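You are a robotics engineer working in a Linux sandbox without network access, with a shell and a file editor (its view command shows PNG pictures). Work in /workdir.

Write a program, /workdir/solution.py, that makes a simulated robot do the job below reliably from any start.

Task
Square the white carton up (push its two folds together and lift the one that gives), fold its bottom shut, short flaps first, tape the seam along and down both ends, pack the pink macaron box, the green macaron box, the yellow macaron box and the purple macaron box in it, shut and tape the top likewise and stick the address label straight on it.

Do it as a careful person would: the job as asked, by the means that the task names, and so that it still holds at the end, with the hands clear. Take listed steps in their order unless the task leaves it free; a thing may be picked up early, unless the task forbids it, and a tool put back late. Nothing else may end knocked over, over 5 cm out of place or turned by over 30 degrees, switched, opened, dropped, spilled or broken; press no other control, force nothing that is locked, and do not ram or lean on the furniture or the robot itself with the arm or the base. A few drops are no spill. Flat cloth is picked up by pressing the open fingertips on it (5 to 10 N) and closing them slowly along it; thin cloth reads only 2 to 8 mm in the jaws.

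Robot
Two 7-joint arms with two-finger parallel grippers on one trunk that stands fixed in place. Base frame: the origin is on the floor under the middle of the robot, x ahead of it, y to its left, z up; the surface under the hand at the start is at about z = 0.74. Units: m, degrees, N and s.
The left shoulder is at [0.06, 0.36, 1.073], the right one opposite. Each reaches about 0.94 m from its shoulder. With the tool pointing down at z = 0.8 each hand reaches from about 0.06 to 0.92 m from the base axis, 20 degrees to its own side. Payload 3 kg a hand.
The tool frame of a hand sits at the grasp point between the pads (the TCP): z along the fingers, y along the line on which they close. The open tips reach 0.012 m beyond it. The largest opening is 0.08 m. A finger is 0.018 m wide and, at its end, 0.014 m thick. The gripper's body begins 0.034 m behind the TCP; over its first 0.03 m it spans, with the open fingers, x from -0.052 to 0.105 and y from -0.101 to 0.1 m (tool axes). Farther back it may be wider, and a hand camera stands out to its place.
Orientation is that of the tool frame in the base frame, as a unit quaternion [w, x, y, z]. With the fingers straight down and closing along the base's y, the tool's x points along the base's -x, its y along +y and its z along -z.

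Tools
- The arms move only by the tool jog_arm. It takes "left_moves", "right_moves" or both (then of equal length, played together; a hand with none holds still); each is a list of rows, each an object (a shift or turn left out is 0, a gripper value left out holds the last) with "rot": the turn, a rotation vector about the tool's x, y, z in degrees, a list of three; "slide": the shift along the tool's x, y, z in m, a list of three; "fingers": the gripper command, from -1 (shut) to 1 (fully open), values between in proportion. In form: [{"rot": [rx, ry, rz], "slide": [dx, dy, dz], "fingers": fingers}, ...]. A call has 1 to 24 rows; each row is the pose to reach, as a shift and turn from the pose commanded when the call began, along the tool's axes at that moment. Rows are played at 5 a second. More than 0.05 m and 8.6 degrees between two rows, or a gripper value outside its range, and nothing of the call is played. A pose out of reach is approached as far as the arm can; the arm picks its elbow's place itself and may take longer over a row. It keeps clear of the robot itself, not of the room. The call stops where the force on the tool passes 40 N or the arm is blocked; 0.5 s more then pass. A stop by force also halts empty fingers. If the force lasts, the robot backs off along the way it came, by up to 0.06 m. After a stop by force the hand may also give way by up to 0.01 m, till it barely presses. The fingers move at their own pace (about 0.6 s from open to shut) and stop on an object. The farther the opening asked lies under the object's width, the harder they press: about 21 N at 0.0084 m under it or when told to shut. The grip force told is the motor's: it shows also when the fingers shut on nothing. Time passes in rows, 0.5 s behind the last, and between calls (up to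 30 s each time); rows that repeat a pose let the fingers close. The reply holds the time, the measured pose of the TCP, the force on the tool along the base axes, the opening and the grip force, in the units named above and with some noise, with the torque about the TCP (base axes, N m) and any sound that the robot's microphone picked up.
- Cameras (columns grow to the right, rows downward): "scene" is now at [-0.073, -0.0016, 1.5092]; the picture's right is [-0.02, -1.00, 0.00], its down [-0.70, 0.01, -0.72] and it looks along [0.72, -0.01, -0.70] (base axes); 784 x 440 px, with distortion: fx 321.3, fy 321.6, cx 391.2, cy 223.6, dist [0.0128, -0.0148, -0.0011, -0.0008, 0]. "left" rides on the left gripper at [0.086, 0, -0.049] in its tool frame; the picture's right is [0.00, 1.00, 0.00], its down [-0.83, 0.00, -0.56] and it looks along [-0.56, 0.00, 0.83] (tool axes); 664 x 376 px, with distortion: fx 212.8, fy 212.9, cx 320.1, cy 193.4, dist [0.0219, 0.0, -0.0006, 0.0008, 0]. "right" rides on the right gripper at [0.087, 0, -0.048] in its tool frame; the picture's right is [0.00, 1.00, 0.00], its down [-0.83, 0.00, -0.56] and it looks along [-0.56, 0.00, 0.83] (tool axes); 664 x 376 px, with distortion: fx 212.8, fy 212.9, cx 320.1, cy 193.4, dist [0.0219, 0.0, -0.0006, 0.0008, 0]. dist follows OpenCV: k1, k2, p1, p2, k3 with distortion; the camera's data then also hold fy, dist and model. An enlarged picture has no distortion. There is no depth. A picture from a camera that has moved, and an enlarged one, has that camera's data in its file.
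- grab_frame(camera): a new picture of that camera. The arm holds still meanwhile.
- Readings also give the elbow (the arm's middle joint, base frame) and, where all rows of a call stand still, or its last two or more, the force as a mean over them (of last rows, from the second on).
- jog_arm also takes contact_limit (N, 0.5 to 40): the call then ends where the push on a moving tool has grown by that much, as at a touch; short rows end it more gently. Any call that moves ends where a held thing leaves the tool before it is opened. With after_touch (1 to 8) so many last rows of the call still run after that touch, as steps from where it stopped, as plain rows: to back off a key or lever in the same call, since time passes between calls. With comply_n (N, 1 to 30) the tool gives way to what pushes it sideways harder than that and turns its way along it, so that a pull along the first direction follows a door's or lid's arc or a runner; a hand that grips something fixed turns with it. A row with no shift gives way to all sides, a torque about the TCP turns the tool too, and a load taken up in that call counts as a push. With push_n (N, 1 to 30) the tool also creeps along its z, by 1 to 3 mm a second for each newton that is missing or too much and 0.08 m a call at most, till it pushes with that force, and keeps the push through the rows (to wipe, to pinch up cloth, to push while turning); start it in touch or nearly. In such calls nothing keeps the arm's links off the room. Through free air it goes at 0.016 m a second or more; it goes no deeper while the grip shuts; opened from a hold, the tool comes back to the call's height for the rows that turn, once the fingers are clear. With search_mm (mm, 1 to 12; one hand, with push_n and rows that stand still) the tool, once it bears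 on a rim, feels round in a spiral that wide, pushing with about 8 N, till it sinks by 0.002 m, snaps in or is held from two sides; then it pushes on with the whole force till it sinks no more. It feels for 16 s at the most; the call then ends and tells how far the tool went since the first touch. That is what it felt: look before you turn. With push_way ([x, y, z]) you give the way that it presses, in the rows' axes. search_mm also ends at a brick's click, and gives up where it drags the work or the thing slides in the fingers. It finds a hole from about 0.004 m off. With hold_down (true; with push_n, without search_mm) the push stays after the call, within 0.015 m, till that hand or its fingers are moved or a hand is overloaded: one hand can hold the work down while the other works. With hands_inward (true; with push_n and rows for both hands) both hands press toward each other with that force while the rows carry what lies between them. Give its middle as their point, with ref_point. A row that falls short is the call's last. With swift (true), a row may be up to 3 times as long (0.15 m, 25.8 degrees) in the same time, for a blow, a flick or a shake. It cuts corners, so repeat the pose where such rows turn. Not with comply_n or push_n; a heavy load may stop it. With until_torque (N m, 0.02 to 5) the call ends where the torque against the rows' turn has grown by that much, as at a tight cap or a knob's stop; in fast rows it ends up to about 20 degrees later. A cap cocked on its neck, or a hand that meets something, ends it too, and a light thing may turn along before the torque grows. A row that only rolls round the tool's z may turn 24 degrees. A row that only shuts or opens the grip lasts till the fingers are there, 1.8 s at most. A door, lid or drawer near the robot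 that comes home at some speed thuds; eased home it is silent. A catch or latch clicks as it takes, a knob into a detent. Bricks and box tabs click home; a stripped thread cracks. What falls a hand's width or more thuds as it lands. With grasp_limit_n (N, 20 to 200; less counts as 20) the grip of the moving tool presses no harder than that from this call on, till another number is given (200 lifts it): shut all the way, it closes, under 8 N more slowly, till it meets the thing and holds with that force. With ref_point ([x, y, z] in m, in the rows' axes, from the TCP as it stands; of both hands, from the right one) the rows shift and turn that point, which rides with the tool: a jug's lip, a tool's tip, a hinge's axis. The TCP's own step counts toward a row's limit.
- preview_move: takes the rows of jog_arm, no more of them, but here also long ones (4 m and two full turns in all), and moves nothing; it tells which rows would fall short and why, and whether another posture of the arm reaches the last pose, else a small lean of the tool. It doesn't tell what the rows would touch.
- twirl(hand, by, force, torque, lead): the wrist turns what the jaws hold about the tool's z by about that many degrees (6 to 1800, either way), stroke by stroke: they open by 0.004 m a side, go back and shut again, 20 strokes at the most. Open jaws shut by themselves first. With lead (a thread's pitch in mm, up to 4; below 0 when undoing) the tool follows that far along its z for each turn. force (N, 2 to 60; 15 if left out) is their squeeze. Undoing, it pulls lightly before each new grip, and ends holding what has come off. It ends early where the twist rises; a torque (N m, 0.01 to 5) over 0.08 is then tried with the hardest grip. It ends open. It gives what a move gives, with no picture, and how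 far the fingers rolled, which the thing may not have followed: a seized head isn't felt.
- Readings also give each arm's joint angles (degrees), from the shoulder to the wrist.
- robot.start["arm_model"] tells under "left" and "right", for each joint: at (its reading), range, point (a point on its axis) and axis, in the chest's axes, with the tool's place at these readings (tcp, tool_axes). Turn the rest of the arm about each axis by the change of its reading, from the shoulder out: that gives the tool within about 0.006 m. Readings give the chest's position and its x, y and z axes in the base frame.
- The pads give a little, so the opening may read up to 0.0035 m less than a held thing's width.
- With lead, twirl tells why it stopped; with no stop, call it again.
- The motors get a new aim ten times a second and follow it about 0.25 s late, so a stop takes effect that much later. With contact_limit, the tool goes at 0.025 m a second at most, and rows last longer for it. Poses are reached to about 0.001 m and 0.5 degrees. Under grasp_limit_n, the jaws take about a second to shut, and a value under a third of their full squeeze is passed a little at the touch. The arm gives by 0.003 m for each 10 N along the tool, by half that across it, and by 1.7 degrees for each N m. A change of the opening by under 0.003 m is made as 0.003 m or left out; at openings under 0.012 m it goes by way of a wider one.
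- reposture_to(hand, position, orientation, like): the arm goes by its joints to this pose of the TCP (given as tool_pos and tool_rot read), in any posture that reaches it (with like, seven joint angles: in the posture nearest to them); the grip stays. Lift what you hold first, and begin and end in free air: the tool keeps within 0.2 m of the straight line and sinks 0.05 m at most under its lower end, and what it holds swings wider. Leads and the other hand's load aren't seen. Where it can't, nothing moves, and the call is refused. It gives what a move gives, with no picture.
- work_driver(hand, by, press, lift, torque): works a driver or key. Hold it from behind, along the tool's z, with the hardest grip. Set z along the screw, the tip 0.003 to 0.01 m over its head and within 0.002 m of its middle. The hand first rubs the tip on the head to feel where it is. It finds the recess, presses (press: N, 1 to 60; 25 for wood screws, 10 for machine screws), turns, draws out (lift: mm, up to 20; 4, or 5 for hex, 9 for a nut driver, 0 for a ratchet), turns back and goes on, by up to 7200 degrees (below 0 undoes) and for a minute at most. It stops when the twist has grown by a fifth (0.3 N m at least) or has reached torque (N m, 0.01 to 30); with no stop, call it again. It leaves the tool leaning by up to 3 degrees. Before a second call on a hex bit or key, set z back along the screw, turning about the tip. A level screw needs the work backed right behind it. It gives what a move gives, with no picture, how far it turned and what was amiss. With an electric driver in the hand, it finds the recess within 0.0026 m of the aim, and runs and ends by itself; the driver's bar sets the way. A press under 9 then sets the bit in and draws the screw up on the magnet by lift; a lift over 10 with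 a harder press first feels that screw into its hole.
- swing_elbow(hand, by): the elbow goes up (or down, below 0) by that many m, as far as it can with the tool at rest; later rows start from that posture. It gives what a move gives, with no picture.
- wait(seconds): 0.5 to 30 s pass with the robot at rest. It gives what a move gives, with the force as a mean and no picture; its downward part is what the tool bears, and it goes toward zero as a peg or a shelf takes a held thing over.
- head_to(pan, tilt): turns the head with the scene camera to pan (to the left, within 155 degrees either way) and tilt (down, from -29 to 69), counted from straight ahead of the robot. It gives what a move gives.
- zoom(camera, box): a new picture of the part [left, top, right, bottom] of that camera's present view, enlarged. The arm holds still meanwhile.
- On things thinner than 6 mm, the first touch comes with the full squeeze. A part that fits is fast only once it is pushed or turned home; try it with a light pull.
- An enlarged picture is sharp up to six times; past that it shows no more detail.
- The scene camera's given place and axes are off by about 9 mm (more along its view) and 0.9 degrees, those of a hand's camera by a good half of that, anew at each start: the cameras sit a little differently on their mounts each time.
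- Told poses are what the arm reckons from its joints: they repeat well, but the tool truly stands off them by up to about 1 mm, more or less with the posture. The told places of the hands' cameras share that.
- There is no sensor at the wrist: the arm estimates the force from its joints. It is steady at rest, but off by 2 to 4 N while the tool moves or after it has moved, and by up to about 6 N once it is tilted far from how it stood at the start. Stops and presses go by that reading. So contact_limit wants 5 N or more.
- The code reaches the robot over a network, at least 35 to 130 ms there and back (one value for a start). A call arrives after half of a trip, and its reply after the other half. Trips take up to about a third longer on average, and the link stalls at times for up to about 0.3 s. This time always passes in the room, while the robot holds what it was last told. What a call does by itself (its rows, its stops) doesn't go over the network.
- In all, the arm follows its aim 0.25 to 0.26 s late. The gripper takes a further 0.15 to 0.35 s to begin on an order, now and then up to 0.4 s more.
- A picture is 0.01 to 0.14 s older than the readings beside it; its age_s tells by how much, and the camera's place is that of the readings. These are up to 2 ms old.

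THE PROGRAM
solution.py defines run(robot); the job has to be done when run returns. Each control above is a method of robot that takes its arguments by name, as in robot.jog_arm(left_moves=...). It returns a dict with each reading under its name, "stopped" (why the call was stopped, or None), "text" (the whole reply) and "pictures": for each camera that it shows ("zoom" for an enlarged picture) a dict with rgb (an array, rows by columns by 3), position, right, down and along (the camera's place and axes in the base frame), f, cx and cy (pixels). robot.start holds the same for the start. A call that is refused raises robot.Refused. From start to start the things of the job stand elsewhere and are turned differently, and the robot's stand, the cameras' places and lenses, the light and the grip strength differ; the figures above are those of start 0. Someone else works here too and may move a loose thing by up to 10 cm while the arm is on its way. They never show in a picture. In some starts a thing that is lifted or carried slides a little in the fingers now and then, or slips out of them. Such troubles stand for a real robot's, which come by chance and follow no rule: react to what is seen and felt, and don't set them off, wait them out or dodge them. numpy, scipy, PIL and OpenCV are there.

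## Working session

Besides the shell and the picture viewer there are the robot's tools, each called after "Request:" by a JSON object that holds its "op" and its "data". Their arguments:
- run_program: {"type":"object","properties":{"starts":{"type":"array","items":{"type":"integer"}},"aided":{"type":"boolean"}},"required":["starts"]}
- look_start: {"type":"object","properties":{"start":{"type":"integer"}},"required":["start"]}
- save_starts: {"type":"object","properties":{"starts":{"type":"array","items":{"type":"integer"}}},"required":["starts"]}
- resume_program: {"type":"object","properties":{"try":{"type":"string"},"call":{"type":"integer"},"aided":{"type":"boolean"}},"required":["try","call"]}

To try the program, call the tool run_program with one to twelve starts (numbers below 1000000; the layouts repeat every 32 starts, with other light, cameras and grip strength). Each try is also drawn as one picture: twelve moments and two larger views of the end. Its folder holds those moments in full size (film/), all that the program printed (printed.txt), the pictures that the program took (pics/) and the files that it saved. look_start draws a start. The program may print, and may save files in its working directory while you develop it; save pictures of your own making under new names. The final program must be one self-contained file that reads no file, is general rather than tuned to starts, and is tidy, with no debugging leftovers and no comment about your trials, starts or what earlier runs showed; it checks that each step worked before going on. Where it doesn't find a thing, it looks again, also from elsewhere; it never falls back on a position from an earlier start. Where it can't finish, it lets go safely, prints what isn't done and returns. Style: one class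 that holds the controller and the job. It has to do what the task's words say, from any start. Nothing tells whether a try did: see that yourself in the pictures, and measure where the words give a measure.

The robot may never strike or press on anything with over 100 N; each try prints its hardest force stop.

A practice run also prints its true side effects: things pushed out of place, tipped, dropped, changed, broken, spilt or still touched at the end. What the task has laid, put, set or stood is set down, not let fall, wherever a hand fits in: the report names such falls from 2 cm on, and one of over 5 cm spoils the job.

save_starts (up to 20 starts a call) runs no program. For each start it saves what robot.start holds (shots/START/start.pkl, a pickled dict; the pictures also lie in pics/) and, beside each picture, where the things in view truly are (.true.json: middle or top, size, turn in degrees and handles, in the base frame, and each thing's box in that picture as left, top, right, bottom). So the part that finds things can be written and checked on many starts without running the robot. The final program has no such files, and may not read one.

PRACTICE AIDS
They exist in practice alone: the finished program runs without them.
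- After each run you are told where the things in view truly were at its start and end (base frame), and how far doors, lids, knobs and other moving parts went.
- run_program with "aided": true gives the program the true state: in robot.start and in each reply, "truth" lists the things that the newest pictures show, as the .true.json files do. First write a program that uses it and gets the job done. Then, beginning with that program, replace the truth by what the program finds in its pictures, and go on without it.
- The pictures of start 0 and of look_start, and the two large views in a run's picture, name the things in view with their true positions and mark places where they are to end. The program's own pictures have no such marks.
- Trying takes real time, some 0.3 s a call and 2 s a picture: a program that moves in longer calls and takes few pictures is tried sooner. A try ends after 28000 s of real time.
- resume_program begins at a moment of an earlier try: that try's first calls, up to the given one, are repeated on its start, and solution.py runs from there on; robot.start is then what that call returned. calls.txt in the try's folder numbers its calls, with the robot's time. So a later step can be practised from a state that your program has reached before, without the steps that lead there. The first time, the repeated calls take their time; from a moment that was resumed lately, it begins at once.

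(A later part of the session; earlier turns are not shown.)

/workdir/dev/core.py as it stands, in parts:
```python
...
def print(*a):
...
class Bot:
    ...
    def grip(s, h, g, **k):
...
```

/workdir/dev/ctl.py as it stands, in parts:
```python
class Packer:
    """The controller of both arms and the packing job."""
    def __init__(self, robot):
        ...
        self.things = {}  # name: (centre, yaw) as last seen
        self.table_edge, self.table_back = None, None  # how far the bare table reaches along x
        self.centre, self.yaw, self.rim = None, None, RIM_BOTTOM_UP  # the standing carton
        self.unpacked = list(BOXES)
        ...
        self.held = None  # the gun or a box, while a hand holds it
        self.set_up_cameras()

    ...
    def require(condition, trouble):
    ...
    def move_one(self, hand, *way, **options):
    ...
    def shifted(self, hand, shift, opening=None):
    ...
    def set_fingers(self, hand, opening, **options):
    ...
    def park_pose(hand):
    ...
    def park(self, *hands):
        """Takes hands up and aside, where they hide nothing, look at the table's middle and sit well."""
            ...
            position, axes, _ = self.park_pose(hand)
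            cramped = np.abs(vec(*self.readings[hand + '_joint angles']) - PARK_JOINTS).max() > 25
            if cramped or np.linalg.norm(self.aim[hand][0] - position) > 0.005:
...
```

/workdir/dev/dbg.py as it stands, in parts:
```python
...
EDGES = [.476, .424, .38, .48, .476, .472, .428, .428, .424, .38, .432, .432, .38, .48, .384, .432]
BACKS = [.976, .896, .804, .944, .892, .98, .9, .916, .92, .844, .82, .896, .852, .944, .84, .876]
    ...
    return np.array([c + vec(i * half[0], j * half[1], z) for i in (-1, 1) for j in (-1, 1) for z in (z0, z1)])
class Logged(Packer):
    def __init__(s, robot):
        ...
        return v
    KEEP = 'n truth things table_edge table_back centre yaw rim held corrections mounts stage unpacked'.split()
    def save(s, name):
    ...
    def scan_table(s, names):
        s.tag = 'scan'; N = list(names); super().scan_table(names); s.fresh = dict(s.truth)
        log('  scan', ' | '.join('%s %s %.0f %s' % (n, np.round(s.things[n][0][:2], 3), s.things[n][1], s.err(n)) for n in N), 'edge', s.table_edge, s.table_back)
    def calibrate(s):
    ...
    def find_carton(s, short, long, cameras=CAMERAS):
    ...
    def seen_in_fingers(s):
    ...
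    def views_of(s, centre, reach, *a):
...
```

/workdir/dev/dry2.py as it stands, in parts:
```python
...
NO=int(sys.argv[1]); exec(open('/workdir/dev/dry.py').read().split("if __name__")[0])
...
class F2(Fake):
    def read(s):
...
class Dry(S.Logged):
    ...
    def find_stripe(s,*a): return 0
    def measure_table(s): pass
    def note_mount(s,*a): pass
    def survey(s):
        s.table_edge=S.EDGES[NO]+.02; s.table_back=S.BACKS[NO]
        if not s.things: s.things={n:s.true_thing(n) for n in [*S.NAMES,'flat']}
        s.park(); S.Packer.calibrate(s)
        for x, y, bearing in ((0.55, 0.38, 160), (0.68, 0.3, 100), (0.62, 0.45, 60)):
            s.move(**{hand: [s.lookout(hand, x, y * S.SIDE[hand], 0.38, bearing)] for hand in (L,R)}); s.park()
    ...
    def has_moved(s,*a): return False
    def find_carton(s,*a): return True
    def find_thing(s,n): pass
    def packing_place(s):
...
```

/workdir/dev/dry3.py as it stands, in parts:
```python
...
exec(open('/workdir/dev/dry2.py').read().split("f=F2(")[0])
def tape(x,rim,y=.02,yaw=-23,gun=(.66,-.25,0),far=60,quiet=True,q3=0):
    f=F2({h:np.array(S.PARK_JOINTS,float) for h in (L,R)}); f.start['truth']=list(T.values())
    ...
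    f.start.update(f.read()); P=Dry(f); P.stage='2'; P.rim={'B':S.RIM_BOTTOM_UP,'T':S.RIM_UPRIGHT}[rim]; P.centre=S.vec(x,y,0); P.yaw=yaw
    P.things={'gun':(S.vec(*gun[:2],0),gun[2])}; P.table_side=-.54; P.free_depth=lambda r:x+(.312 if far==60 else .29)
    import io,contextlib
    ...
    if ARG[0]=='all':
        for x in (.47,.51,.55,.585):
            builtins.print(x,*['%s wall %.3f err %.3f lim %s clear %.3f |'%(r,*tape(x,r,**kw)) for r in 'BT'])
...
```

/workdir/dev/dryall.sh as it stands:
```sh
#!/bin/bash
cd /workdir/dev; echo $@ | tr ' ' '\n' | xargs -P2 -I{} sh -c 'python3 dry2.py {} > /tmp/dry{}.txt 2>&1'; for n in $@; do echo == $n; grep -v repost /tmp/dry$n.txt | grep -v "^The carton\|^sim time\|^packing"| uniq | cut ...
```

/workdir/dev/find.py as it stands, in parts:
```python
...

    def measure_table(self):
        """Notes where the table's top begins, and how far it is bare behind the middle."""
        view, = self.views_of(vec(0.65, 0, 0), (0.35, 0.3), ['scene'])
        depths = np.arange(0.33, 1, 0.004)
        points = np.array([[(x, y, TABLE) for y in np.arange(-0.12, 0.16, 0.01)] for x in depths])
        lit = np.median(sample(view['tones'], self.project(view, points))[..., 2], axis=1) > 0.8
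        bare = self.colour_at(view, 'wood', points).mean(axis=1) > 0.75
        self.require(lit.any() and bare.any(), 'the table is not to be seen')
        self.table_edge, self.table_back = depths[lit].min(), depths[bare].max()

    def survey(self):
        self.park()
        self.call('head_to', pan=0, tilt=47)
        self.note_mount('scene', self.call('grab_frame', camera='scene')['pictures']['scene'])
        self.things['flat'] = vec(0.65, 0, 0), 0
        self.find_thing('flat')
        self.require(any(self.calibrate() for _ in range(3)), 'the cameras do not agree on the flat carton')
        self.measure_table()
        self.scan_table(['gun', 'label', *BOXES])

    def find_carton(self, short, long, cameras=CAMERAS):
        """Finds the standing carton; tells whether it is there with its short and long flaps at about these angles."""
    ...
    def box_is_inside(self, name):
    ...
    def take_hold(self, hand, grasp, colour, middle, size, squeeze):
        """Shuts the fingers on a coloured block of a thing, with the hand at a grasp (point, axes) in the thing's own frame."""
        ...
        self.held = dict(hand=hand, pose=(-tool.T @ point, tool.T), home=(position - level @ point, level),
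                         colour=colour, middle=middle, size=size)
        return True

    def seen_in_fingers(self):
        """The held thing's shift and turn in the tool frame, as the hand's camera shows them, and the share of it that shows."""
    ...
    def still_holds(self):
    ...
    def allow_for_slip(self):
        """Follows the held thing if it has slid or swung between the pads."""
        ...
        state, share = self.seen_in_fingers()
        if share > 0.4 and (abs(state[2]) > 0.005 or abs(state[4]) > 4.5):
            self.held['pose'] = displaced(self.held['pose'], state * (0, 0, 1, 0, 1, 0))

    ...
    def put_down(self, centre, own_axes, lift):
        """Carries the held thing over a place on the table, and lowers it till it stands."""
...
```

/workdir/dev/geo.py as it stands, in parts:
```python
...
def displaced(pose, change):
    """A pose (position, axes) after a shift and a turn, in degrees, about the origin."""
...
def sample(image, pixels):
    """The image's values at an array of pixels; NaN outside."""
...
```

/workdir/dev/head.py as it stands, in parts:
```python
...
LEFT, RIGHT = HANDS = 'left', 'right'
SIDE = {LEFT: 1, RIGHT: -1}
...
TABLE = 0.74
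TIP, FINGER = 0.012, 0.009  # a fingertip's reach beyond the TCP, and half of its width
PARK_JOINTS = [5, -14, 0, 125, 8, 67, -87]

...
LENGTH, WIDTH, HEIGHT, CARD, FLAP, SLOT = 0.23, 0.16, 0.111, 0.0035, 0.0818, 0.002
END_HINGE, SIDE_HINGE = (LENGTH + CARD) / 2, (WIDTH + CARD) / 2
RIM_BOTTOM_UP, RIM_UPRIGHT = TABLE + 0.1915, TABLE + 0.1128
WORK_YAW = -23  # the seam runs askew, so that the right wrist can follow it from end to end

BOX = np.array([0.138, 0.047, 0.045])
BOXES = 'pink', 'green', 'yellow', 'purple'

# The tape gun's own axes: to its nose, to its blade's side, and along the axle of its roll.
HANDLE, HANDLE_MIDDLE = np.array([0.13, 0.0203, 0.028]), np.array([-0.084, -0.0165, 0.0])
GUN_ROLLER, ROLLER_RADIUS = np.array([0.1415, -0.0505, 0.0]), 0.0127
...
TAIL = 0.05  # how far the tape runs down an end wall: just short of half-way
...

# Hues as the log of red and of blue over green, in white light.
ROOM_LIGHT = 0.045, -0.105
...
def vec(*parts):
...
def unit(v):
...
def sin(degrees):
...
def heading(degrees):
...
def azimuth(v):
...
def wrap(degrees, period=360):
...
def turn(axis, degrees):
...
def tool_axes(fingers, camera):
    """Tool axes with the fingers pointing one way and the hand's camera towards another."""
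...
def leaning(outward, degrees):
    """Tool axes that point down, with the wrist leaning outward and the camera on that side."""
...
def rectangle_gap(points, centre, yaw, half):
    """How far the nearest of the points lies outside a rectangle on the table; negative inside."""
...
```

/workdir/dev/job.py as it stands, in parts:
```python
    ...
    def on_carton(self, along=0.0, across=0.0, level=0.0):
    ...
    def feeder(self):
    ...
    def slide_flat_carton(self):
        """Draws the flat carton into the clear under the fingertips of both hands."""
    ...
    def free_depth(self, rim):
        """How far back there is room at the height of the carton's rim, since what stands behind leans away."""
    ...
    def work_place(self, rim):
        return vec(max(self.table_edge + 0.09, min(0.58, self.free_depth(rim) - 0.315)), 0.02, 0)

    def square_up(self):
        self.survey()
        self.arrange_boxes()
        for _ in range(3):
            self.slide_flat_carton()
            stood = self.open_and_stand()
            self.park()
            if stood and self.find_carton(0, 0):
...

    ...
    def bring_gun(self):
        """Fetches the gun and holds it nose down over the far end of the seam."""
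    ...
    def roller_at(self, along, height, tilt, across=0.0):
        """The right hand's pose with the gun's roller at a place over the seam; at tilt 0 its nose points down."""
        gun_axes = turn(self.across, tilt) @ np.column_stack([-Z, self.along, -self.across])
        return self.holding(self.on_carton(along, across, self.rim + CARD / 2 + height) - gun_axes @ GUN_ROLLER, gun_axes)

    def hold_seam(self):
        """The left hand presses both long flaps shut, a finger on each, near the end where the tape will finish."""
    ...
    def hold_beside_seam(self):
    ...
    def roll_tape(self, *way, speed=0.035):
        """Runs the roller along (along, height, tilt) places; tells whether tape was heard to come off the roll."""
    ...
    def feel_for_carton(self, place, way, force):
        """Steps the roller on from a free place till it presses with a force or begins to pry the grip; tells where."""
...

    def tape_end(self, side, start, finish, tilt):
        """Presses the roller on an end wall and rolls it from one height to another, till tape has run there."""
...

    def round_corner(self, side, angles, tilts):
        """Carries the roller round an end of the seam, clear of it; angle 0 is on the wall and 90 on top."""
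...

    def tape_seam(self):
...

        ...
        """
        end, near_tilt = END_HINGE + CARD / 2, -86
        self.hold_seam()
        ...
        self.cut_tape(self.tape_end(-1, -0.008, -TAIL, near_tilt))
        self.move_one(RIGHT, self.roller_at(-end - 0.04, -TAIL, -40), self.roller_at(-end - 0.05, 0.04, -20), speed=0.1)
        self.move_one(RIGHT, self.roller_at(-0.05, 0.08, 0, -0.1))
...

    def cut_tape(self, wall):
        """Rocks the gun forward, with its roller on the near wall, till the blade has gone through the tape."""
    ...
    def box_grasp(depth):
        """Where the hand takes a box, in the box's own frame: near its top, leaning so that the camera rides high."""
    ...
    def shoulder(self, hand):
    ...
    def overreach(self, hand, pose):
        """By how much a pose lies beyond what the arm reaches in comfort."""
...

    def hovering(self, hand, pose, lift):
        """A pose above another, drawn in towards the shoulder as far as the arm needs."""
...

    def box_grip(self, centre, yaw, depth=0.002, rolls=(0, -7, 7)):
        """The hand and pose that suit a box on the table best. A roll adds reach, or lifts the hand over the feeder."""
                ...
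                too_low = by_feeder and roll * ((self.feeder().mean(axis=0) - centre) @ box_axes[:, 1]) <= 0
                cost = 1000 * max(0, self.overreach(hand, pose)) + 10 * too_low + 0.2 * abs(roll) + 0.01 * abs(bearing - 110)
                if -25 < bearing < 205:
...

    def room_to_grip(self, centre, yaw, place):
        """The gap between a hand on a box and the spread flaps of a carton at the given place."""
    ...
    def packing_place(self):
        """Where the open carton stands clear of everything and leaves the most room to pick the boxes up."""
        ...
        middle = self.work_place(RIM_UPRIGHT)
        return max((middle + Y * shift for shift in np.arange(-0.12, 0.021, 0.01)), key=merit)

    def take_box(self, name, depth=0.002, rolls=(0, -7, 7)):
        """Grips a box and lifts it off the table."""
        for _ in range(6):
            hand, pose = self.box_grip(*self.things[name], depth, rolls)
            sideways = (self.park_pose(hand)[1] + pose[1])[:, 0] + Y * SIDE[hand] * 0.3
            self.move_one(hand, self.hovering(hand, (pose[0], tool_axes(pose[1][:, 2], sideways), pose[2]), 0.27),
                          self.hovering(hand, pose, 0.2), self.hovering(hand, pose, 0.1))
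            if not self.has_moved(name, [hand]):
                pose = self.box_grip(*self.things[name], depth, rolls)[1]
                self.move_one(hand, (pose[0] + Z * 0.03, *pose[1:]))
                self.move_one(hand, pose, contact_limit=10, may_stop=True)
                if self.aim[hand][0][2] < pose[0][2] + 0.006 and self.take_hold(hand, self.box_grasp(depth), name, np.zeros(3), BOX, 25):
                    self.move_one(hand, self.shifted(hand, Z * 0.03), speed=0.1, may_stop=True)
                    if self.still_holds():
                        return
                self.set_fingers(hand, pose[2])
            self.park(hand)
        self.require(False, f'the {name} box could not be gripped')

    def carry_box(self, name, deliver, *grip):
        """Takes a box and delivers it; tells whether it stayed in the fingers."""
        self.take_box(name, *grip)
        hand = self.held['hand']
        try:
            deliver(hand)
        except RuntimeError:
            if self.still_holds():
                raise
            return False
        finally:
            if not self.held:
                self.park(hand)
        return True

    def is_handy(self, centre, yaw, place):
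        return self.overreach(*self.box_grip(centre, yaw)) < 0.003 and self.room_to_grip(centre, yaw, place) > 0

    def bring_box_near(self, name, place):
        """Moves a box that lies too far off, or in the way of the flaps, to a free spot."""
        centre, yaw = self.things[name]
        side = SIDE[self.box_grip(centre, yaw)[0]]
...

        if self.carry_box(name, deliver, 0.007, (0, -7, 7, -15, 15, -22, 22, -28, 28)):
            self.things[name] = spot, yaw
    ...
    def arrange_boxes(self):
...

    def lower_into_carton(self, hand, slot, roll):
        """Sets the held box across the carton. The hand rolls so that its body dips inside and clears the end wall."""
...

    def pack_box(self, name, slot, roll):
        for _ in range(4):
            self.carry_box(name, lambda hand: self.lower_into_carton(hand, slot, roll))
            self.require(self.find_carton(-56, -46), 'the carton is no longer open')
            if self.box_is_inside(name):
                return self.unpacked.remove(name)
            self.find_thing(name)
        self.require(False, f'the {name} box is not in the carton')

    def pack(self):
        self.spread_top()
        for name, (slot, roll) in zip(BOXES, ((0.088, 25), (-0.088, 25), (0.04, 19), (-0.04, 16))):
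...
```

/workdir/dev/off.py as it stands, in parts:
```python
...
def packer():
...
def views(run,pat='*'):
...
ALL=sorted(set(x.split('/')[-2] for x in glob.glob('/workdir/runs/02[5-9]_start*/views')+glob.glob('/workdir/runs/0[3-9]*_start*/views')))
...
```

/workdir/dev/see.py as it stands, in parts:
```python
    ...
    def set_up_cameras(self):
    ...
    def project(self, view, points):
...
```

```bash
cd /workdir/dev
cp job.py job_033.bak; python3 - <<'E'
import re
def sub(f,a,b,n=1):
    s=open(f).read(); assert s.count(a)>=1,(f,a); open(f,'w').write(s.replace(a,b) if n==0 else s.replace(a,b,n))
sub('head.py',"WORK_YAW = -23 ","WORK_YAW = -12 ")
sub('head.py',"PARK_JOINTS =","""HAND_CORNERS = np.array([(x, side * y, z) for side in (-1, 1) for x, y, depths in (
    (-0.02, 0.101, (-0.034, -0.107)), (0.02, 0.101, (-0.034, -0.107)), (0.108, 0.013, (-0.047, -0.08)), (-0.052, 0.017, (-0.044, -0.081)))
    for z in depths])
PARK_JOINTS =""")
sub('ctl.py',"        self.table_edge, self.table_back = None, None  # how far the bare table reaches along x\n",
 "        self.table_edge, self.table_back, self.table_side = None, None, None  # x, x and y; a wall stands at the side\n")
sub('ctl.py',"        self.set_up_cameras()","        self.lane = 0.0  # how far to the left of the seam the tape gun is steered\n        self.set_up_cameras()")
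sub('ctl.py',"PARK_JOINTS).max() > 25","PARK_JOINTS).max() > 12")
s=open('find.py').read()
a=s.index("    def measure_table"); b=s.index("    def survey")
s=s[:a]+'''    def measure_table(self):
        """Notes where the table's top begins, and where it ends on the right."""
        view, = self.views_of(vec(0.65, -0.3, 0), (0.35, 0.55), ['scene'])
        depths, sides = np.arange(0.33, 0.7, 0.004), np.arange(-0.85, -0.4, 0.004)
        points = np.array([[(x, y, TABLE) for y in np.arange(-0.12, 0.16, 0.01)] for x in depths])
        lit = np.median(sample(view['tones'], self.project(view, points))[..., 2], axis=1) > 0.8
        self.require(lit.any(), 'the table is not to be seen')
        self.table_edge = depths[lit].min()
        points = np.array([[(self.table_edge + x, y, TABLE) for x in np.arange(0.04, 0.5, 0.01)] for y in sides])
        wooden = self.colour_at(view, 'wood', points).mean(axis=1) > 0.35
        self.require(wooden.any(), 'the end of the table is not to be seen')
        self.table_side = sides[wooden].min()

    def measure_depth(self):
        """Notes how far back the middle of the table is bare."""
        view, = self.views_of(vec(0.8, 0, 0), (0.2, 0.2), ['scene'])
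        depths = np.arange(0.7, 1, 0.004)
        points = np.array([[(x, y, TABLE) for y in np.arange(-0.12, 0.16, 0.01)] for x in depths])
        self.table_back = depths[self.colour_at(view, 'wood', points).mean(axis=1) > 0.75].max(initial=self.table_edge + 0.4)

'''+s[b:]
s=s.replace("        self.measure_table()\n","        self.measure_table()\n        self.measure_depth()\n")
s=s.replace("(0.62, 0.45, 60)","(0.62, 0.4, 60)")
s=s.replace("""                         colour=colour, middle=middle, size=size)
        return True""","""                         colour=colour, middle=middle, size=size)
        state, share = self.seen_in_fingers()
        self.held['misjudged'] = np.clip(state, -SURE_WITHIN, SURE_WITHIN) * (share > 0.4)
        return True""")
s=s.replace("""        if share > 0.4 and (abs(state[2]) > 0.005 or abs(state[4]) > 4.5):
            self.held['pose'] = displaced(self.held['pose'], state * (0, 0, 1, 0, 1, 0))""","""        slip = (state - self.held['misjudged']) * (SURE_WITHIN > 0)
        if share > 0.4 and (np.abs(slip) > 0.7 * SURE_WITHIN).any():
            self.held['pose'] = displaced(self.held['pose'], slip)""")
open('find.py','w').write(s)
sub('head.py',"# Hues as the log","""# The hand's camera shows a held thing's slide along the fingers, and its swing between the pads, to within so much.
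SURE_WITHIN = np.array([0, 0, 0.004, 0, 2.4, 0])

# Hues as the log""")
s=open('job.py').read()
s=s.replace("        return vec(max(self.table_edge + 0.09, min(0.58, self.free_depth(rim) - 0.315)), 0.02, 0)","        return vec(max(self.table_edge + 0.09, np.clip(self.free_depth(rim) - 0.345, 0.485, 0.56)), 0.04, 0)")
s=s.replace("            self.slide_flat_carton()\n","            self.slide_flat_carton()\n            self.measure_depth()\n")
s=s.replace("self.on_carton(along, across, self.rim + CARD / 2 + height) - gun_axes","self.on_carton(along, self.lane + across, self.rim + CARD / 2 + height) - gun_axes")
a=s.index("    def tape_end"); b=s.index("    def round_corner")
s=s[:a]+'''    def tape_stretch(self, clear, run, way, force):
        """Brings the roller from a clear place on to the carton and rolls it on by a run; tells where it ended.

        Tape only takes close to the seam, so where none is heard the gun goes back and tries a little to each side.
        """
        inward, lane = vec(*way, 0), self.lane
        for aside, harder in ((0, 0), (0, 0.002), (-0.008, 0.001), (0.008, 0.001), (-0.016, 0.003), (0.016, 0.003)):
            self.lane = lane + aside
            self.allow_for_slip()
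            start = self.feel_for_carton(clear, way, force) + inward * harder
            if self.roll_tape(start, start + run, speed=0.025):
                return start + run
            self.roll_tape(vec(*clear) + run)
        self.require(False, 'the tape does not take')

    def tape_wall(self, side, start, finish, tilt):
        clear = side * (END_HINGE + CARD / 2 + ROLLER_RADIUS + 0.01)
        return self.tape_stretch((clear, start, tilt), (0, finish - start, 0), (-side, 0), 5.5)

    def tape_top(self, place, goal):
        """Rolls on along the seam to (along, tilt) in stretches that each have to draw tape; tells where it ended."""
        count = int(np.ceil((place[0] - goal[0]) / 0.055))
        run = vec(goal[0] - place[0], 0.0003 * count, goal[1] - place[2]) / count
        for _ in range(count):
            if self.roll_tape(place + run):
                place = place + run
                continue
            self.roll_tape(place + run + (0, 0.008, 0))
            back = vec(min(0.025, END_HINGE - 0.006 - place[0]), 0, 0)
            place = self.tape_stretch(place + back + (0, 0.009, 0), run - back, (0, -1), 8)
        return place

'''+s[b:]
a=s.index("        end, near_tilt = END_HINGE"); b=s.index("        self.move_one(RIGHT, self.roller_at(-end - 0.04")
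s=s[:a]+'''        end, near_tilt, self.lane = END_HINGE + CARD / 2, -86, 0.0
        self.hold_seam()
        self.find_carton(90, 90, [RIGHT])
        far_tilt = np.interp(self.free_depth(self.rim) - self.centre[0], [0.305, 0.342], [45, 60])
        self.bring_gun()
        self.move_one(RIGHT, self.roller_at(end + 0.027, 0.01, far_tilt), self.roller_at(end + 0.023, -TAIL, far_tilt), speed=0.08, spin=30)
        self.tape_wall(1, -TAIL, -0.004, far_tilt)
        self.round_corner(1, (0, 90), (far_tilt, 5))
        place = self.tape_stretch((end - 0.006, ROLLER_RADIUS + 0.007, 3), (-0.04, 0, -4), (0, -1), 8)
        place = self.tape_top(place, (0.03, -5))
        self.hold_beside_seam()
        self.tape_top(place, (0.003 - end, -18))
        self.round_corner(-1, (90, 0), (-20, near_tilt))
        self.cut_tape(self.tape_wall(-1, -0.008, -TAIL, near_tilt)[0])
'''+s[b:]
a=s.index("    def hovering"); b=s.index("    def box_grip")
s=s[:a]+'''    def overhang(self, pose):
        """By how much a hand would stand out over the end of the table, towards the wall."""
        return self.table_side - (pose[0] + HAND_CORNERS @ pose[1].T)[:, 1].min()

    def hovering(self, hand, pose, lift):
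        """A pose above another, kept off the wall and drawn in towards the shoulder as far as the arm needs."""
        position, axes, opening = pose
        position = position + Z * lift + Y * max(0, self.overhang(pose))
        back = unit((self.shoulder(hand) - position) * [1, 1, 0])
        return position + back * max(0, self.overreach(hand, (position, axes)) + 0.01), axes, opening

'''+s[b:]
s=s.replace("cost = 1000 * max(0, self.overreach(hand, pose)) + 10","cost = 1000 * max(0, self.overreach(hand, pose), self.overhang(pose)) + 10")
s=s.replace("for shift in np.arange(-0.12, 0.021, 0.01)","for shift in np.arange(-0.14, 0.001, 0.01)")
a=s.index("    def take_box"); b=s.index("    def lower_into_carton")
s=s[:a]+'''    def take_box(self, name, depth=0.002, rolls=(0, -7, 7)):
        """Grips a box and lifts it off the table; tells whether that worked."""
        hand, pose = self.box_grip(*self.things[name], depth, rolls)
        sideways = (self.park_pose(hand)[1] + pose[1])[:, 0] + Y * SIDE[hand] * 0.3
        self.move_one(hand, self.hovering(hand, (pose[0], tool_axes(pose[1][:, 2], sideways), pose[2]), 0.27),
                      self.hovering(hand, pose, 0.2), self.hovering(hand, pose, 0.1))
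        if not self.has_moved(name, [hand]):
            pose = min(self.box_grips(hand, *self.things[name], depth, rolls), key=lambda grip: np.linalg.norm(grip[1][1] - pose[1]))[1]
            self.move_one(hand, (pose[0] + Z * 0.03, *pose[1:]))
            self.move_one(hand, pose, contact_limit=10, may_stop=True)
            if self.aim[hand][0][2] < pose[0][2] + 0.006 and self.take_hold(hand, self.box_grasp(depth), name, np.zeros(3), BOX, 25):
                self.move_one(hand, self.shifted(hand, Z * 0.03), speed=0.1, may_stop=True)
                if self.still_holds():
                    return True
            self.set_fingers(hand, pose[2])
        self.park(hand)
        return False

    def carry_box(self, name, deliver, *grip):
        """Takes a box and delivers it; tells whether it was gripped and stayed in the fingers."""
        if not self.take_box(name, *grip):
            return False
        hand = self.held['hand']
        try:
            deliver(hand)
        except RuntimeError:
            if self.still_holds():
                raise
            return False
        finally:
            if not self.held:
                self.park(hand)
        return True

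    def is_handy(self, centre, yaw, place):
        hand, pose = self.box_grip(centre, yaw)
        return max(self.overreach(hand, pose), self.overhang(pose)) < 0.003 and self.room_to_grip(centre, yaw, place) > 0

    def draw_box_from_wall(self, name, distance):
        """Slides a box out from the wall under the fingertips, to make room for the hand."""
        def fingertips(lift, drawn=0.0):
            axes, top = leaning(Y, 20), self.things[name][0] + Z * (TABLE + BOX[2] + FINGER * sin(20))
            return top + Y * (drawn - 0.008) + Z * lift - axes[:, 2] * TIP, axes, 0.012

        turning = [(self.park_pose(RIGHT)[0], leaning(heading(bearing), 0)) for bearing in (-45, 0, 45)]
        self.move_one(RIGHT, *turning, *(self.hovering(RIGHT, fingertips(0), lift) for lift in (0.2, 0.06)))
        self.move_one(RIGHT, self.hovering(RIGHT, fingertips(0), 0.012), speed=0.1)
        self.move_one(RIGHT, self.hovering(RIGHT, fingertips(0), -0.002), speed=0.03)
        self.move_one(RIGHT, fingertips(-0.002, distance), speed=0.04)
        self.move_one(RIGHT, fingertips(0.05, distance), self.hovering(RIGHT, fingertips(0, distance), 0.2), *turning[::-1])
        self.park(RIGHT)

    def bring_box_near(self, name, place):
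        """Moves a box that lies too far off, or in the way of the flaps, to a free spot."""
        centre, yaw = self.things[name]
        side = SIDE[self.box_grip(centre, yaw)[0]]
        clutter = self.clutter(but=name)
        spots = [vec(x, y * side, 0) for x in np.arange(self.table_edge + 0.09, 0.8, 0.02) for y in np.arange(0.24, 0.5, 0.02)]
        spots = [spot for spot in spots if self.is_handy(spot - Y * 0.01, yaw, place) and self.room_to_grip(spot, yaw, place) > 0.02]
        self.require(spots, f'there is no free spot for the {name} box')
        spot = max(spots, key=lambda spot: min(0.045, rectangle_gap(clutter, spot, yaw, BOX[:2] / 2)) - 0.02 * np.linalg.norm(spot - centre))

        def deliver(hand):
            self.move_one(hand, self.hovering(hand, self.shifted(hand, 0), 0.07), speed=0.12)
            self.put_down(spot + Z * (TABLE + BOX[2] / 2), self.held['home'][1], 0.1)

        if self.carry_box(name, deliver, *REACHING_GRIP):
            self.things[name] = spot, yaw

    def make_handy(self, name, place):
        """Sees to it that a box lies where a hand can take it to a carton at the given place."""
        for _ in range(6):
            if self.is_handy(*self.things[name], place):
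                return
            overhang = self.overhang(self.box_grip(*self.things[name], rolls=[0])[1])
            if overhang > 0.003:
                self.draw_box_from_wall(name, overhang + 0.02)
            else:
                self.bring_box_near(name, place)
            self.find_thing(name)
        self.require(False, f'the {name} box lies where it cannot be gripped')

'''+s[b:]
s=s.replace("""        self.arrange_boxes()
""","""        for name in BOXES:
            self.make_handy(name, self.packing_place())
""")
a=s.index("    def box_grip("); b=s.index("    def room_to_grip")
s=s[:a]+'''    def box_grips(self, hand, centre, yaw, depth, rolls):
        """Poses that grip a box on the table, with their drawbacks. A roll adds reach, or lifts the hand over the feeder."""
        point, tool = self.box_grasp(depth)
        by_feeder = rectangle_gap(self.feeder(), centre, yaw, (0.06, 0.1)) < 0.01
        for bearing in (wrap(yaw * SIDE[hand] - 90, 180) + 90 + flip for flip in (0, -180, 180)):
            for roll in rolls:
                box_axes = turn(Z, bearing * SIDE[hand]) @ turn(X, roll)
                pose = centre + Z * (TABLE + BOX[2] / 2) + box_axes @ point, box_axes @ tool, 0.066 if abs(roll) < 10 else 0.08
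                too_low = by_feeder and roll * ((self.feeder().mean(axis=0) - centre) @ box_axes[:, 1]) <= 0
                excess = max(0, self.overreach(hand, pose), self.overhang(pose)) + (abs(bearing - 90) > 115)
                yield 1000 * excess + 10 * too_low + 0.2 * abs(roll) + 0.01 * abs(bearing - 110), pose

    def box_grip(self, centre, yaw, depth=0.002, rolls=(0, -7, 7)):
        """The hand and pose that suit a box on the table best."""
        hand = LEFT if centre[1] > 0.04 else RIGHT
        return hand, min(self.box_grips(hand, centre, yaw, depth, rolls), key=lambda grip: grip[0])[1]

'''+s[b:]
s=s.replace("*REACHING_GRIP","0.007, (0, -7, 7, -15, 15, -22, 22, -28, 28)")
a=s.index("    def pack_box"); b=s.index("    def pack(self)")
s=s[:a]+'''    def pack_box(self, name, slot, roll):
        for _ in range(6):
            self.make_handy(name, self.centre)
            self.carry_box(name, lambda hand: self.lower_into_carton(hand, slot, roll))
            self.require(self.find_carton(-56, -46), 'the carton is no longer open')
            if self.box_is_inside(name):
                return self.unpacked.remove(name)
            self.find_thing(name)
        self.require(False, f'the {name} box is not in the carton')

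'''+s[b:]
open('job.py','w').write(s)
sub('dbg.py',"table_edge table_back","table_edge table_back table_side")
sub('dbg.py',"s.table_edge, s.table_back)","s.table_edge, s.table_back, s.table_side)")
sub('dbg.py',"class Logged(Packer):","SIDES = [-.59, -.54, -.59, -.59, -.54, -.59, -.59, -.64, -.69, -.69, -.54, -.69, -.59, -.57, -.64, -.585]\nclass Logged(Packer):")
sub('dry2.py',"s.table_back=S.BACKS[NO]","s.table_back=S.BACKS[NO]+.08*(NO==10); s.table_side=S.SIDES[NO]; s.robot.wall=S.SIDES[NO]-.012")
sub('dry2.py',"S.EDGES[NO]+.02","S.EDGES[NO]")
sub('dry2.py',"(0.62, 0.45, 60)","(0.62, 0.4, 60)")
sub('dry2.py',"    def measure_table(s): pass","    def measure_table(s): pass\n    def measure_depth(s): pass\n    def draw_box_from_wall(s,n,d): super().draw_box_from_wall(n,d); s.things[n]=s.things[n][0]+S.Y*d,s.things[n][1]; builtins.print('drawn',n,d)")
sub('dry2.py',"    def find_carton(s,*a): return True","    def find_carton(s,*a): return True\n    def box_is_inside(s,*a): return True")
sub('dry3.py',"y=.02,yaw=-23","y=.04,yaw=-12")
sub('dry3.py',"(.312 if far==60 else .29)","(.342 if far==60 else .319)")
sub('dry3.py',"(.47,.51,.55,.585)","(.475,.485,.5,.53,.56,.58)")
E
./mk.py Logged; python3 dry3.py all; python3 dry3.py all q3=12;  python3 dry3.py all q3=-12 far=50
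```

```text
0.475 B wall 0.081 err 0.000 lim (6, 5) clear 0.026 | T wall 0.078 err 0.000 lim (9, 5) clear 0.026 |
0.485 B wall 0.080 err 0.000 lim (8, 5) clear 0.026 | T wall 0.077 err 0.007 lim (11, 5) clear 0.025 |
0.5 B wall 0.079 err 0.000 lim (11, 4) clear 0.026 | T wall 0.075 err 0.000 lim (13, 4) clear 0.026 |
0.53 B wall 0.076 err 0.000 lim (13, 4) clear 0.026 | T wall 0.072 err 0.000 lim (16, 4) clear 0.026 |
0.56 B wall 0.073 err 0.000 lim (11, 7) clear 0.026 | T wall 0.069 err 0.000 lim (15, 7) clear 0.026 |
0.58 B wall 0.071 err 0.000 lim (7, 7) clear 0.026 | T wall 0.066 err 0.000 lim (6, 7) clear 0.026 |
0.475 B wall -0.173 err 0.000 lim (0, 5) clear 0.026 | T wall 0.058 err 0.000 lim (6, 5) clear 0.026 |
0.485 B wall -0.169 err 0.004 lim (0, 5) clear 0.026 | T wall 0.057 err 0.007 lim (8, 5) clear 0.025 |
0.5 B wall -0.154 err 0.000 lim (3, 5) clear 0.026 | T wall 0.054 err 0.000 lim (11, 5) clear 0.026 |
0.53 B wall 0.057 err 0.000 lim (13, 4) clear 0.026 | T wall 0.050 err 0.000 lim (16, 4) clear 0.026 |
0.56 B wall 0.053 err 0.000 lim (12, 7) clear 0.026 | T wall 0.046 err 0.000 lim (16, 7) clear 0.026 |
0.58 B wall 0.050 err 0.000 lim (7, 7) clear 0.026 | T wall 0.043 err 0.000 lim (6, 7) clear 0.026 |
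0.475 B wall 0.086 err 0.000 lim (7, 5) clear 0.026 | T wall 0.086 err 0.000 lim (11, 4) clear 0.026 |
0.485 B wall 0.086 err 0.000 lim (9, 5) clear 0.026 | T wall 0.086 err 0.007 lim (12, 4) clear 0.025 |
0.5 B wall 0.086 err 0.000 lim (11, 4) clear 0.026 | T wall 0.086 err 0.000 lim (13, 4) clear 0.026 |
0.53 B wall 0.086 err 0.000 lim (14, 4) clear 0.026 | T wall 0.086 err 0.000 lim (16, 4) clear 0.026 |
0.56 B wall 0.085 err 0.000 lim (17, 4) clear 0.026 | T wall 0.086 err 0.000 lim (19, 4) clear 0.026 |
0.58 B wall 0.084 err 0.000 lim (16, 7) clear 0.026 | T wall 0.086 err 0.000 lim (20, 7) clear 0.026 |
```

```bash
cd /workdir/dev; cat > t27.py <<'E'
from off import *
for r in ALL:
    try: V=[v for v in views(r,'0[0-3]*_scene') if v['tag']=='scan']
    except Exception as e: continue
    if len(V)<2: continue
    P=packer(); P.corrections=V[0]['corrections']; v=V[1]; sides=np.arange(-.85,-.4,.004)
    edge=[.476, .424, .38, .48, .476, .472, .428, .428, .424, .38, .432, .432, .38, .48, .384, .432][int(r.split('start')[1])%32]
    points = np.array([[(edge + x, y, TABLE) for x in np.arange(0.04, 0.5, 0.01)] for y in sides])
    w=P.colour_at(v,'wood',points).mean(axis=1); k=np.argmax(w>.35)
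    print(r,round(sides[k],3),np.round(w[k-3:k+4],2),'outside max %.2f'%w[:k-2].max())
E
python3 t27.py
```

```text
029_start0 -0.59 [0.   0.04 0.02 0.43 0.89 0.88 0.88] outside max 0.01
029_start10 -0.538 [0.   0.   0.04 0.96 1.   1.   1.  ] outside max 0.01
029_start13 -0.566 [0.   0.   0.11 0.69 1.   1.   1.  ] outside max 0.01
029_start15 -0.578 [0.  0.  0.3 1.  1.  1.  1. ] outside max 0.01
029_start2 -0.59 [0.   0.   0.   0.78 1.   1.   1.  ] outside max 0.01
029_start5 -0.59 [0.   0.   0.   0.44 1.   1.   1.  ] outside max 0.01
033_start0 -0.59 [0.   0.04 0.03 0.51 0.91 0.87 0.87] outside max 0.01
033_start10 -0.538 [0.   0.   0.06 0.93 1.   1.   1.  ] outside max 0.01
033_start13 -0.566 [0.   0.   0.11 0.7  1.   1.   1.  ] outside max 0.01
033_start15 -0.582 [0.   0.   0.   0.36 1.   1.   1.  ] outside max 0.01
033_start2 -0.59 [0.   0.   0.   0.43 1.   1.   1.  ] outside max 0.01
033_start7 -0.638 [0.   0.   0.01 0.97 1.   1.   1.  ] outside max 0.00
```

```bash
cd /workdir/dev; python3 dry3.py .485 T q3=-10 | cut -c1-250; python3 - <<'E'
import sys; sys.argv=['x']
exec(open('/workdir/dev/dry3.py').read().rsplit("if __name__",1)[0])
for h in (L,R): print(np.round(ik(h,*S.Packer.park_pose(h)[:2],np.array(S.PARK_JOINTS)+[10,0,-10,0,0,0,0],it=100)[0]))
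E
time ./dryall.sh 0 1 2 3 4 5 6 7 8 9 10 11 12 13 14 15 2>&1 | sed -E 's/low [0-9.]+//g' | cut -c1-230
```

```text
2 hold_beside_seam:989<tape_seam:1065 !! call 21 clear (0.025, 1, 5, 5) wall (0.15, 99) el [ 214 -310 1357] l err 0.007 lim (17, 4) low 0.850 q[  18   13    5  135   63   44 -132]
[0.089, np.float64(0.007138950950458909), (12, 4), 0.025]
[ 16. -14.  -9. 125.   8.  67. -86.]
[ 16. -14.  -9. 125.   8.  67. -86.]
== 0
== 1
== 2
== 3
== 4
== 5
== 6
== 7
0 draw_box_from_wall:1221<draw_box_from_wall:36 !! call 12 clear (0.408, 11, 14, 4) wall (-0.056, 99) el [ 225 -617 1190] r err 0.087 lim (1, 7)  q[ 107  -71  -79  107  -78  104 -208]
0 park:350<let_go:1367 !! call 13 clear (0.587, 0, 14, 16) wall (-0.049, 99) el [ 225 -611 1201] l err 0.000 lim (49, 4)  q[ 11 -13  -5 125  10  67 -87] r err 0.000 lim (0, 7)  q[ 10
Stopped because the right hand fell short of its goal. Not done: square the carton up; fold its bottom shut; tape the bottom; turn the carton upright; pack the boxes; fold the top shut; tape the top; 
== 8
== 9
== 10
relocated purple (array([ 0.782, -0.38 ,  0.   ]), -86.0)
== 11
4 take_box:1180<carry_box:1196 !! call 164 clear (0.469, 0, 24, 26) wall (0.084, 13) el [ 314 -410 1273] r err 0.000 lim (4, 7)  q[ -10   38   -2   96   10   33 -205]
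4 take_box:1184<carry_box:1196 !! call 165 clear (0.587, 0, 24, 31) wall (0.084, 13) el [ 337 -416 1237] r err 0.000 lim (3, 7)  q[ -11   45   -1   95   11   27 -206]
4 take_box:1185<carry_box:1196 !! call 166 clear (0.595, 0, 24, 31) wall (0.084, 13) el [ 346 -418 1219] r err 0.000 lim (2, 7)  q[ -11   49   -1   94   11   25 -207]
4 take_hold:625<take_box:1186 !! call 167 clear (0.595, 0, 24, 31) wall (0.084, 13) el [ 346 -418 1219] r err 0.000 lim (2, 7)  q[ -11   49   -1   94   11   25 -207]
4 take_box:1187<carry_box:1196 !! call 168 clear (0.591, 1, 24, 31) wall (0.084, 13) el [ 337 -416 1237] r err 0.000 lim (3, 7)  q[ -11   45   -1   95   11   27 -206]
4 lower_into_carton:1266<<lambda>:1281 !! call 169 clear (0.583, 2, 24, 31) wall (0.084, 13) el [ 275 -402 1315] r err 0.000 lim (3, 7)  q[ -10   27   -4   93    8   46 -203]
== 12
6 hold_beside_seam:989<tape_seam:1065 !! call 223 clear (0.026, 1, 5, 5) wall (0.175, 99) el [ 239 -337 1345] l err 0.014 lim (20, 4)  q[   1   16   21  132   57   42 -128]
== 13
5 crease_short_flaps:885<fold_top:931 !! call 179 clear (0.125, 17, 5, 30) wall (0.133, 99) el [ 354 -218 1063] l err 0.000 lim (19, 4)  q[ 19 -11  24 155   3  30  28] r err 0.010 lim (8, 4) 
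5 crease_short_flaps:886<fold_top:931 !! call 180 clear (0.127, 0, 5, 30) wall (0.272, 99) el [ 350 -220 1020] l err 0.000 lim (18, 4)  q[ 16   3  25 156 -12  18  40] r err 0.000 lim (4, 4) l
5 crease_short_flaps:887<fold_top:931 !! call 181 clear (0.049, 14, 14, 16) wall (0.232, 99) el [ 370 -260 1051] l err 0.000 lim (19, 4)  q[ 33  20  -4 136 -67   6  83] r err 0.075 lim (0, 4)
5 crease_short_flaps:890<fold_top:931 !! call 183 clear (0.047, 2, 14, 16) wall (0.234, 99) el [ 357 -230 1115] l err 0.000 lim (33, 4)  q[ 22   1  12 141 -28  18  47] r err 0.007 lim (0, 4) 
5 park:350<let_go:1367 !! call 184 clear (0.049, 0, 14, 16) wall (0.105, 99) el [ 345 -387 1231] l err 0.000 lim (30, 4)  q[ 26 -14 -19 125   6  67 -84] r err 0.266 lim (3, 4)  q[ 11
Stopped because the right hand fell short of its goal. Not done: fold the top shut; tape the top; stick the label on
== 14
== 15
0 park:350<carry_box:1207 !! call 25 clear (0.446, 13, 24, 26) wall (0.059, 4) el [  66 -350 1399] r err 0.013 lim (26, 4)  q[ -1 -13   7 125  13  68 -89]
relocated purple (array([ 0.782, -0.46 ,  0.   ]), -150.0)
real	1m2.793s
user	1m59.637s
sys	0m1.087s
```

```bash
cd /workdir/dev; python3 - <<'E'
def sub(f,a,b):
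    s=open(f).read(); assert s.count(a)>=1,(f,a); open(f,'w').write(s.replace(a,b,1))
sub('head.py',"[5, -14, 0, 125, 8, 67, -87]","[16, -14, -9, 125, 8, 67, -86]")
sub('job.py',"        return vec(max(self.table_edge + 0.09, np.clip(self.free_depth(rim) - 0.345, 0.485, 0.56)), 0.04, 0)",
"""        x = max(self.table_edge + 0.09, np.clip(self.free_depth(rim) - 0.345, 0.485, 0.55))
        return vec(x, np.interp(x, [0.5, 0.57], [0.04, 0]), 0)""")
sub('job.py',"middle + Y * shift for shift in np.arange(-0.14, 0.001, 0.01)","vec(middle[0], y, 0) for y in np.arange(middle[1], -0.101, -0.01)")
sub('job.py',"""+ (abs(bearing - 90) > 115)""","""+ (not -18 < bearing - outward < 215)""")
sub('job.py',"""        point, tool = self.box_grasp(depth)
        by_feeder""","""        (point, tool), outward = self.box_grasp(depth), azimuth(centre - self.shoulder(hand)) * SIDE[hand]
        by_feeder""")
s=open('job.py').read()
a=s.index("    def draw_box_from_wall"); b=s.index("    def bring_box_near")
s=s[:a]+'''    def draw_box(self, name, hand, shift):
        """Slides a box under the fingertips, away from the wall or into reach."""
        forward = unit(shift)

        def fingertips(lift, drawn=0):
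            axes, top = leaning(forward, 20), self.things[name][0] + Z * (TABLE + BOX[2] + FINGER * sin(20))
            return self.hovering(hand, (top + shift * drawn - forward * 0.008 - axes[:, 2] * TIP, axes, 0.012), lift)

        bearings = np.linspace(90, azimuth(forward) * SIDE[hand] % 360, 4)[1:3]
        turning = [(self.park_pose(hand)[0], leaning(heading(bearing * SIDE[hand]), 0)) for bearing in bearings]
        self.move_one(hand, *turning, fingertips(0.2), fingertips(0.06))
        self.move_one(hand, fingertips(0.012), speed=0.1)
        self.move_one(hand, fingertips(-0.002), speed=0.03)
        self.move_one(hand, fingertips(-0.002, 1), speed=0.04)
        self.move_one(hand, fingertips(0.05, 1), fingertips(0.2, 1), *turning[::-1])
        self.park(hand)

'''+s[b:]
a=s.index("    def make_handy"); b=s.index("    def lower_into_carton")
s=s[:a]+'''    def make_handy(self, name, place):
        """Sees to it that a box lies where a hand can take it to a carton at the given place."""
        for _ in range(6):
            centre, yaw = self.things[name]
            if self.is_handy(centre, yaw, place):
                return
            hand, pose = self.box_grip(centre, yaw, rolls=[0])
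            if self.overhang(pose) > 0.003:
                self.draw_box(name, hand, Y * (self.overhang(pose) + 0.02))
            elif self.overreach(*self.box_grip(centre, yaw, *REACHING_GRIP)) > 0.003:
                self.draw_box(name, hand, unit((self.shoulder(hand) - centre) * [1, 1, 0]) * (self.overreach(hand, pose) + 0.02))
            else:
                self.bring_box_near(name, place)
            self.find_thing(name)
        self.require(False, f'the {name} box lies where it cannot be gripped')

'''+s[b:]
s=s.replace("deliver, 0.007, (0, -7, 7, -15, 15, -22, 22, -28, 28))","deliver, *REACHING_GRIP)")
open('job.py','w').write(s)
sub('head.py',"BOXES = 'pink', 'green', 'yellow', 'purple'\n","BOXES = 'pink', 'green', 'yellow', 'purple'\nREACHING_GRIP = 0.007, (0, -7, 7, -15, 15, -22, 22, -28, 28)  # the depth, and the rolls to choose from, for a far box\n")
sub('dry2.py',"def draw_box_from_wall(s,n,d): super().draw_box_from_wall(n,d); s.things[n]=s.things[n][0]+S.Y*d,","def draw_box(s,n,h,d): super().draw_box(n,h,d); s.things[n]=s.things[n][0]+d,")
E
./mk.py Logged;  ./dryall.sh 0 1 2 3 4 5 6 7 8 9 10 11 12 13 14 15 2>&1 | sed -E 's/low [0-9.]+//g' | cut -c1-230
```

```text
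== 0
== 1
== 2
== 3
== 4
== 5
== 6
== 7
drawn purple [0.    0.034 0.   ]
== 8
== 9
== 10
relocated purple (array([ 0.782, -0.38 ,  0.   ]), -86.0)
== 11
4 take_box:1182<carry_box:1198 !! call 161 clear (0.476, 0, 24, 26) wall (0.084, 13) el [ 317 -394 1271] r err 0.000 lim (0, 7)  q[  -5   38   -9   96   17   34 -209]
4 take_box:1186<carry_box:1198 !! call 162 clear (0.578, 0, 24, 31) wall (0.084, 13) el [ 339 -406 1236] r err 0.000 lim (0, 7)  q[  -8   45   -5   95   16   27 -209]
4 take_box:1187<carry_box:1198 !! call 163 clear (0.591, 0, 24, 31) wall (0.084, 13) el [ 348 -411 1218] r err 0.000 lim (0, 7)  q[  -9   49   -3   93   15   25 -209]
4 take_hold:626<take_box:1188 !! call 164 clear (0.591, 0, 24, 31) wall (0.084, 13) el [ 348 -411 1218] r err 0.000 lim (0, 7)  q[  -9   49   -3   93   15   25 -209]
4 take_box:1189<carry_box:1198 !! call 165 clear (0.587, 1, 24, 31) wall (0.084, 13) el [ 339 -408 1236] r err 0.000 lim (0, 7)  q[  -9   45   -4   95   15   27 -208]
4 lower_into_carton:1274<<lambda>:1289 !! call 166 clear (0.579, 2, 24, 31) wall (0.084, 13) el [ 277 -395 1315] r err 0.000 lim (1, 7)  q[  -6   28   -7   93   11   46 -204]
== 12
== 13
4 take_box:1182<carry_box:1198 !! call 126 clear (0.471, 0, 24, 26) wall (0.117, 99) el [  69 -375 1399] l err 0.000 lim (4, 7)  q[  -7   40   -3   92   19   37 -205]
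4 take_box:1186<carry_box:1198 !! call 127 clear (0.576, 0, 31, 26) wall (0.117, 99) el [  69 -375 1399] l err 0.000 lim (2, 7)  q[  -7   47   -1   90   20   31 -207]
4 take_box:1187<carry_box:1198 !! call 128 clear (0.583, 0, 31, 26) wall (0.117, 99) el [  69 -375 1399] l err 0.000 lim (2, 7)  q[  -8   51   -1   89   21   29 -207]
4 take_hold:626<take_box:1188 !! call 129 clear (0.583, 0, 31, 26) wall (0.117, 99) el [  69 -375 1399] l err 0.000 lim (2, 7)  q[  -8   51   -1   89   21   29 -207]
4 take_box:1189<carry_box:1198 !! call 130 clear (0.579, 1, 31, 26) wall (0.117, 99) el [  69 -375 1399] l err 0.000 lim (2, 7)  q[  -7   47   -1   90   20   31 -207]
4 lower_into_carton:1274<<lambda>:1289 !! call 131 clear (0.572, 2, 31, 26) wall (0.117, 99) el [  69 -375 1399] l err 0.000 lim (4, 7)  q[  -6   30   -5   89   16   50 -201]
== 14
== 15
0 park:351<carry_box:1209 !! call 23 clear (0.455, 13, 24, 26) wall (0.059, 4) el [  68 -369 1399] r err 0.014 lim (26, 4)  q[ 14 -14  -7 125   9  67 -87]
relocated purple (array([ 0.782, -0.46 ,  0.   ]), -150.0)
```

```bash
cd /workdir/dev; sed -i 's/not -18 < bearing/not -12 < bearing/' job.py; ./mk.py Logged;  ./dryall.sh 1 4 5 8 11 12 13 14 15 2>&1 | sed -E 's/low [0-9.]+//g' | cut -c1-230
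```

```text
== 1
== 4
== 5
== 8
== 11
== 12
== 13
4 take_box:1182<carry_box:1198 !! call 126 clear (0.471, 0, 24, 26) wall (0.117, 99) el [  69 -375 1399] l err 0.000 lim (4, 7)  q[  -7   40   -3   92   19   37 -205]
4 take_box:1186<carry_box:1198 !! call 127 clear (0.576, 0, 31, 26) wall (0.117, 99) el [  69 -375 1399] l err 0.000 lim (2, 7)  q[  -7   47   -1   90   20   31 -207]
4 take_box:1187<carry_box:1198 !! call 128 clear (0.583, 0, 31, 26) wall (0.117, 99) el [  69 -375 1399] l err 0.000 lim (2, 7)  q[  -8   51   -1   89   21   29 -207]
4 take_hold:626<take_box:1188 !! call 129 clear (0.583, 0, 31, 26) wall (0.117, 99) el [  69 -375 1399] l err 0.000 lim (2, 7)  q[  -8   51   -1   89   21   29 -207]
4 take_box:1189<carry_box:1198 !! call 130 clear (0.579, 1, 31, 26) wall (0.117, 99) el [  69 -375 1399] l err 0.000 lim (2, 7)  q[  -7   47   -1   90   20   31 -207]
4 lower_into_carton:1274<<lambda>:1289 !! call 131 clear (0.572, 2, 31, 26) wall (0.117, 99) el [  69 -375 1399] l err 0.000 lim (4, 7)  q[  -6   30   -5   89   16   50 -201]
== 14
== 15
0 park:351<carry_box:1209 !! call 23 clear (0.455, 13, 24, 26) wall (0.059, 4) el [  68 -369 1399] r err 0.014 lim (26, 4)  q[ 14 -14  -7 125   9  67 -87]
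relocated purple (array([ 0.782, -0.46 ,  0.   ]), -150.0)
```

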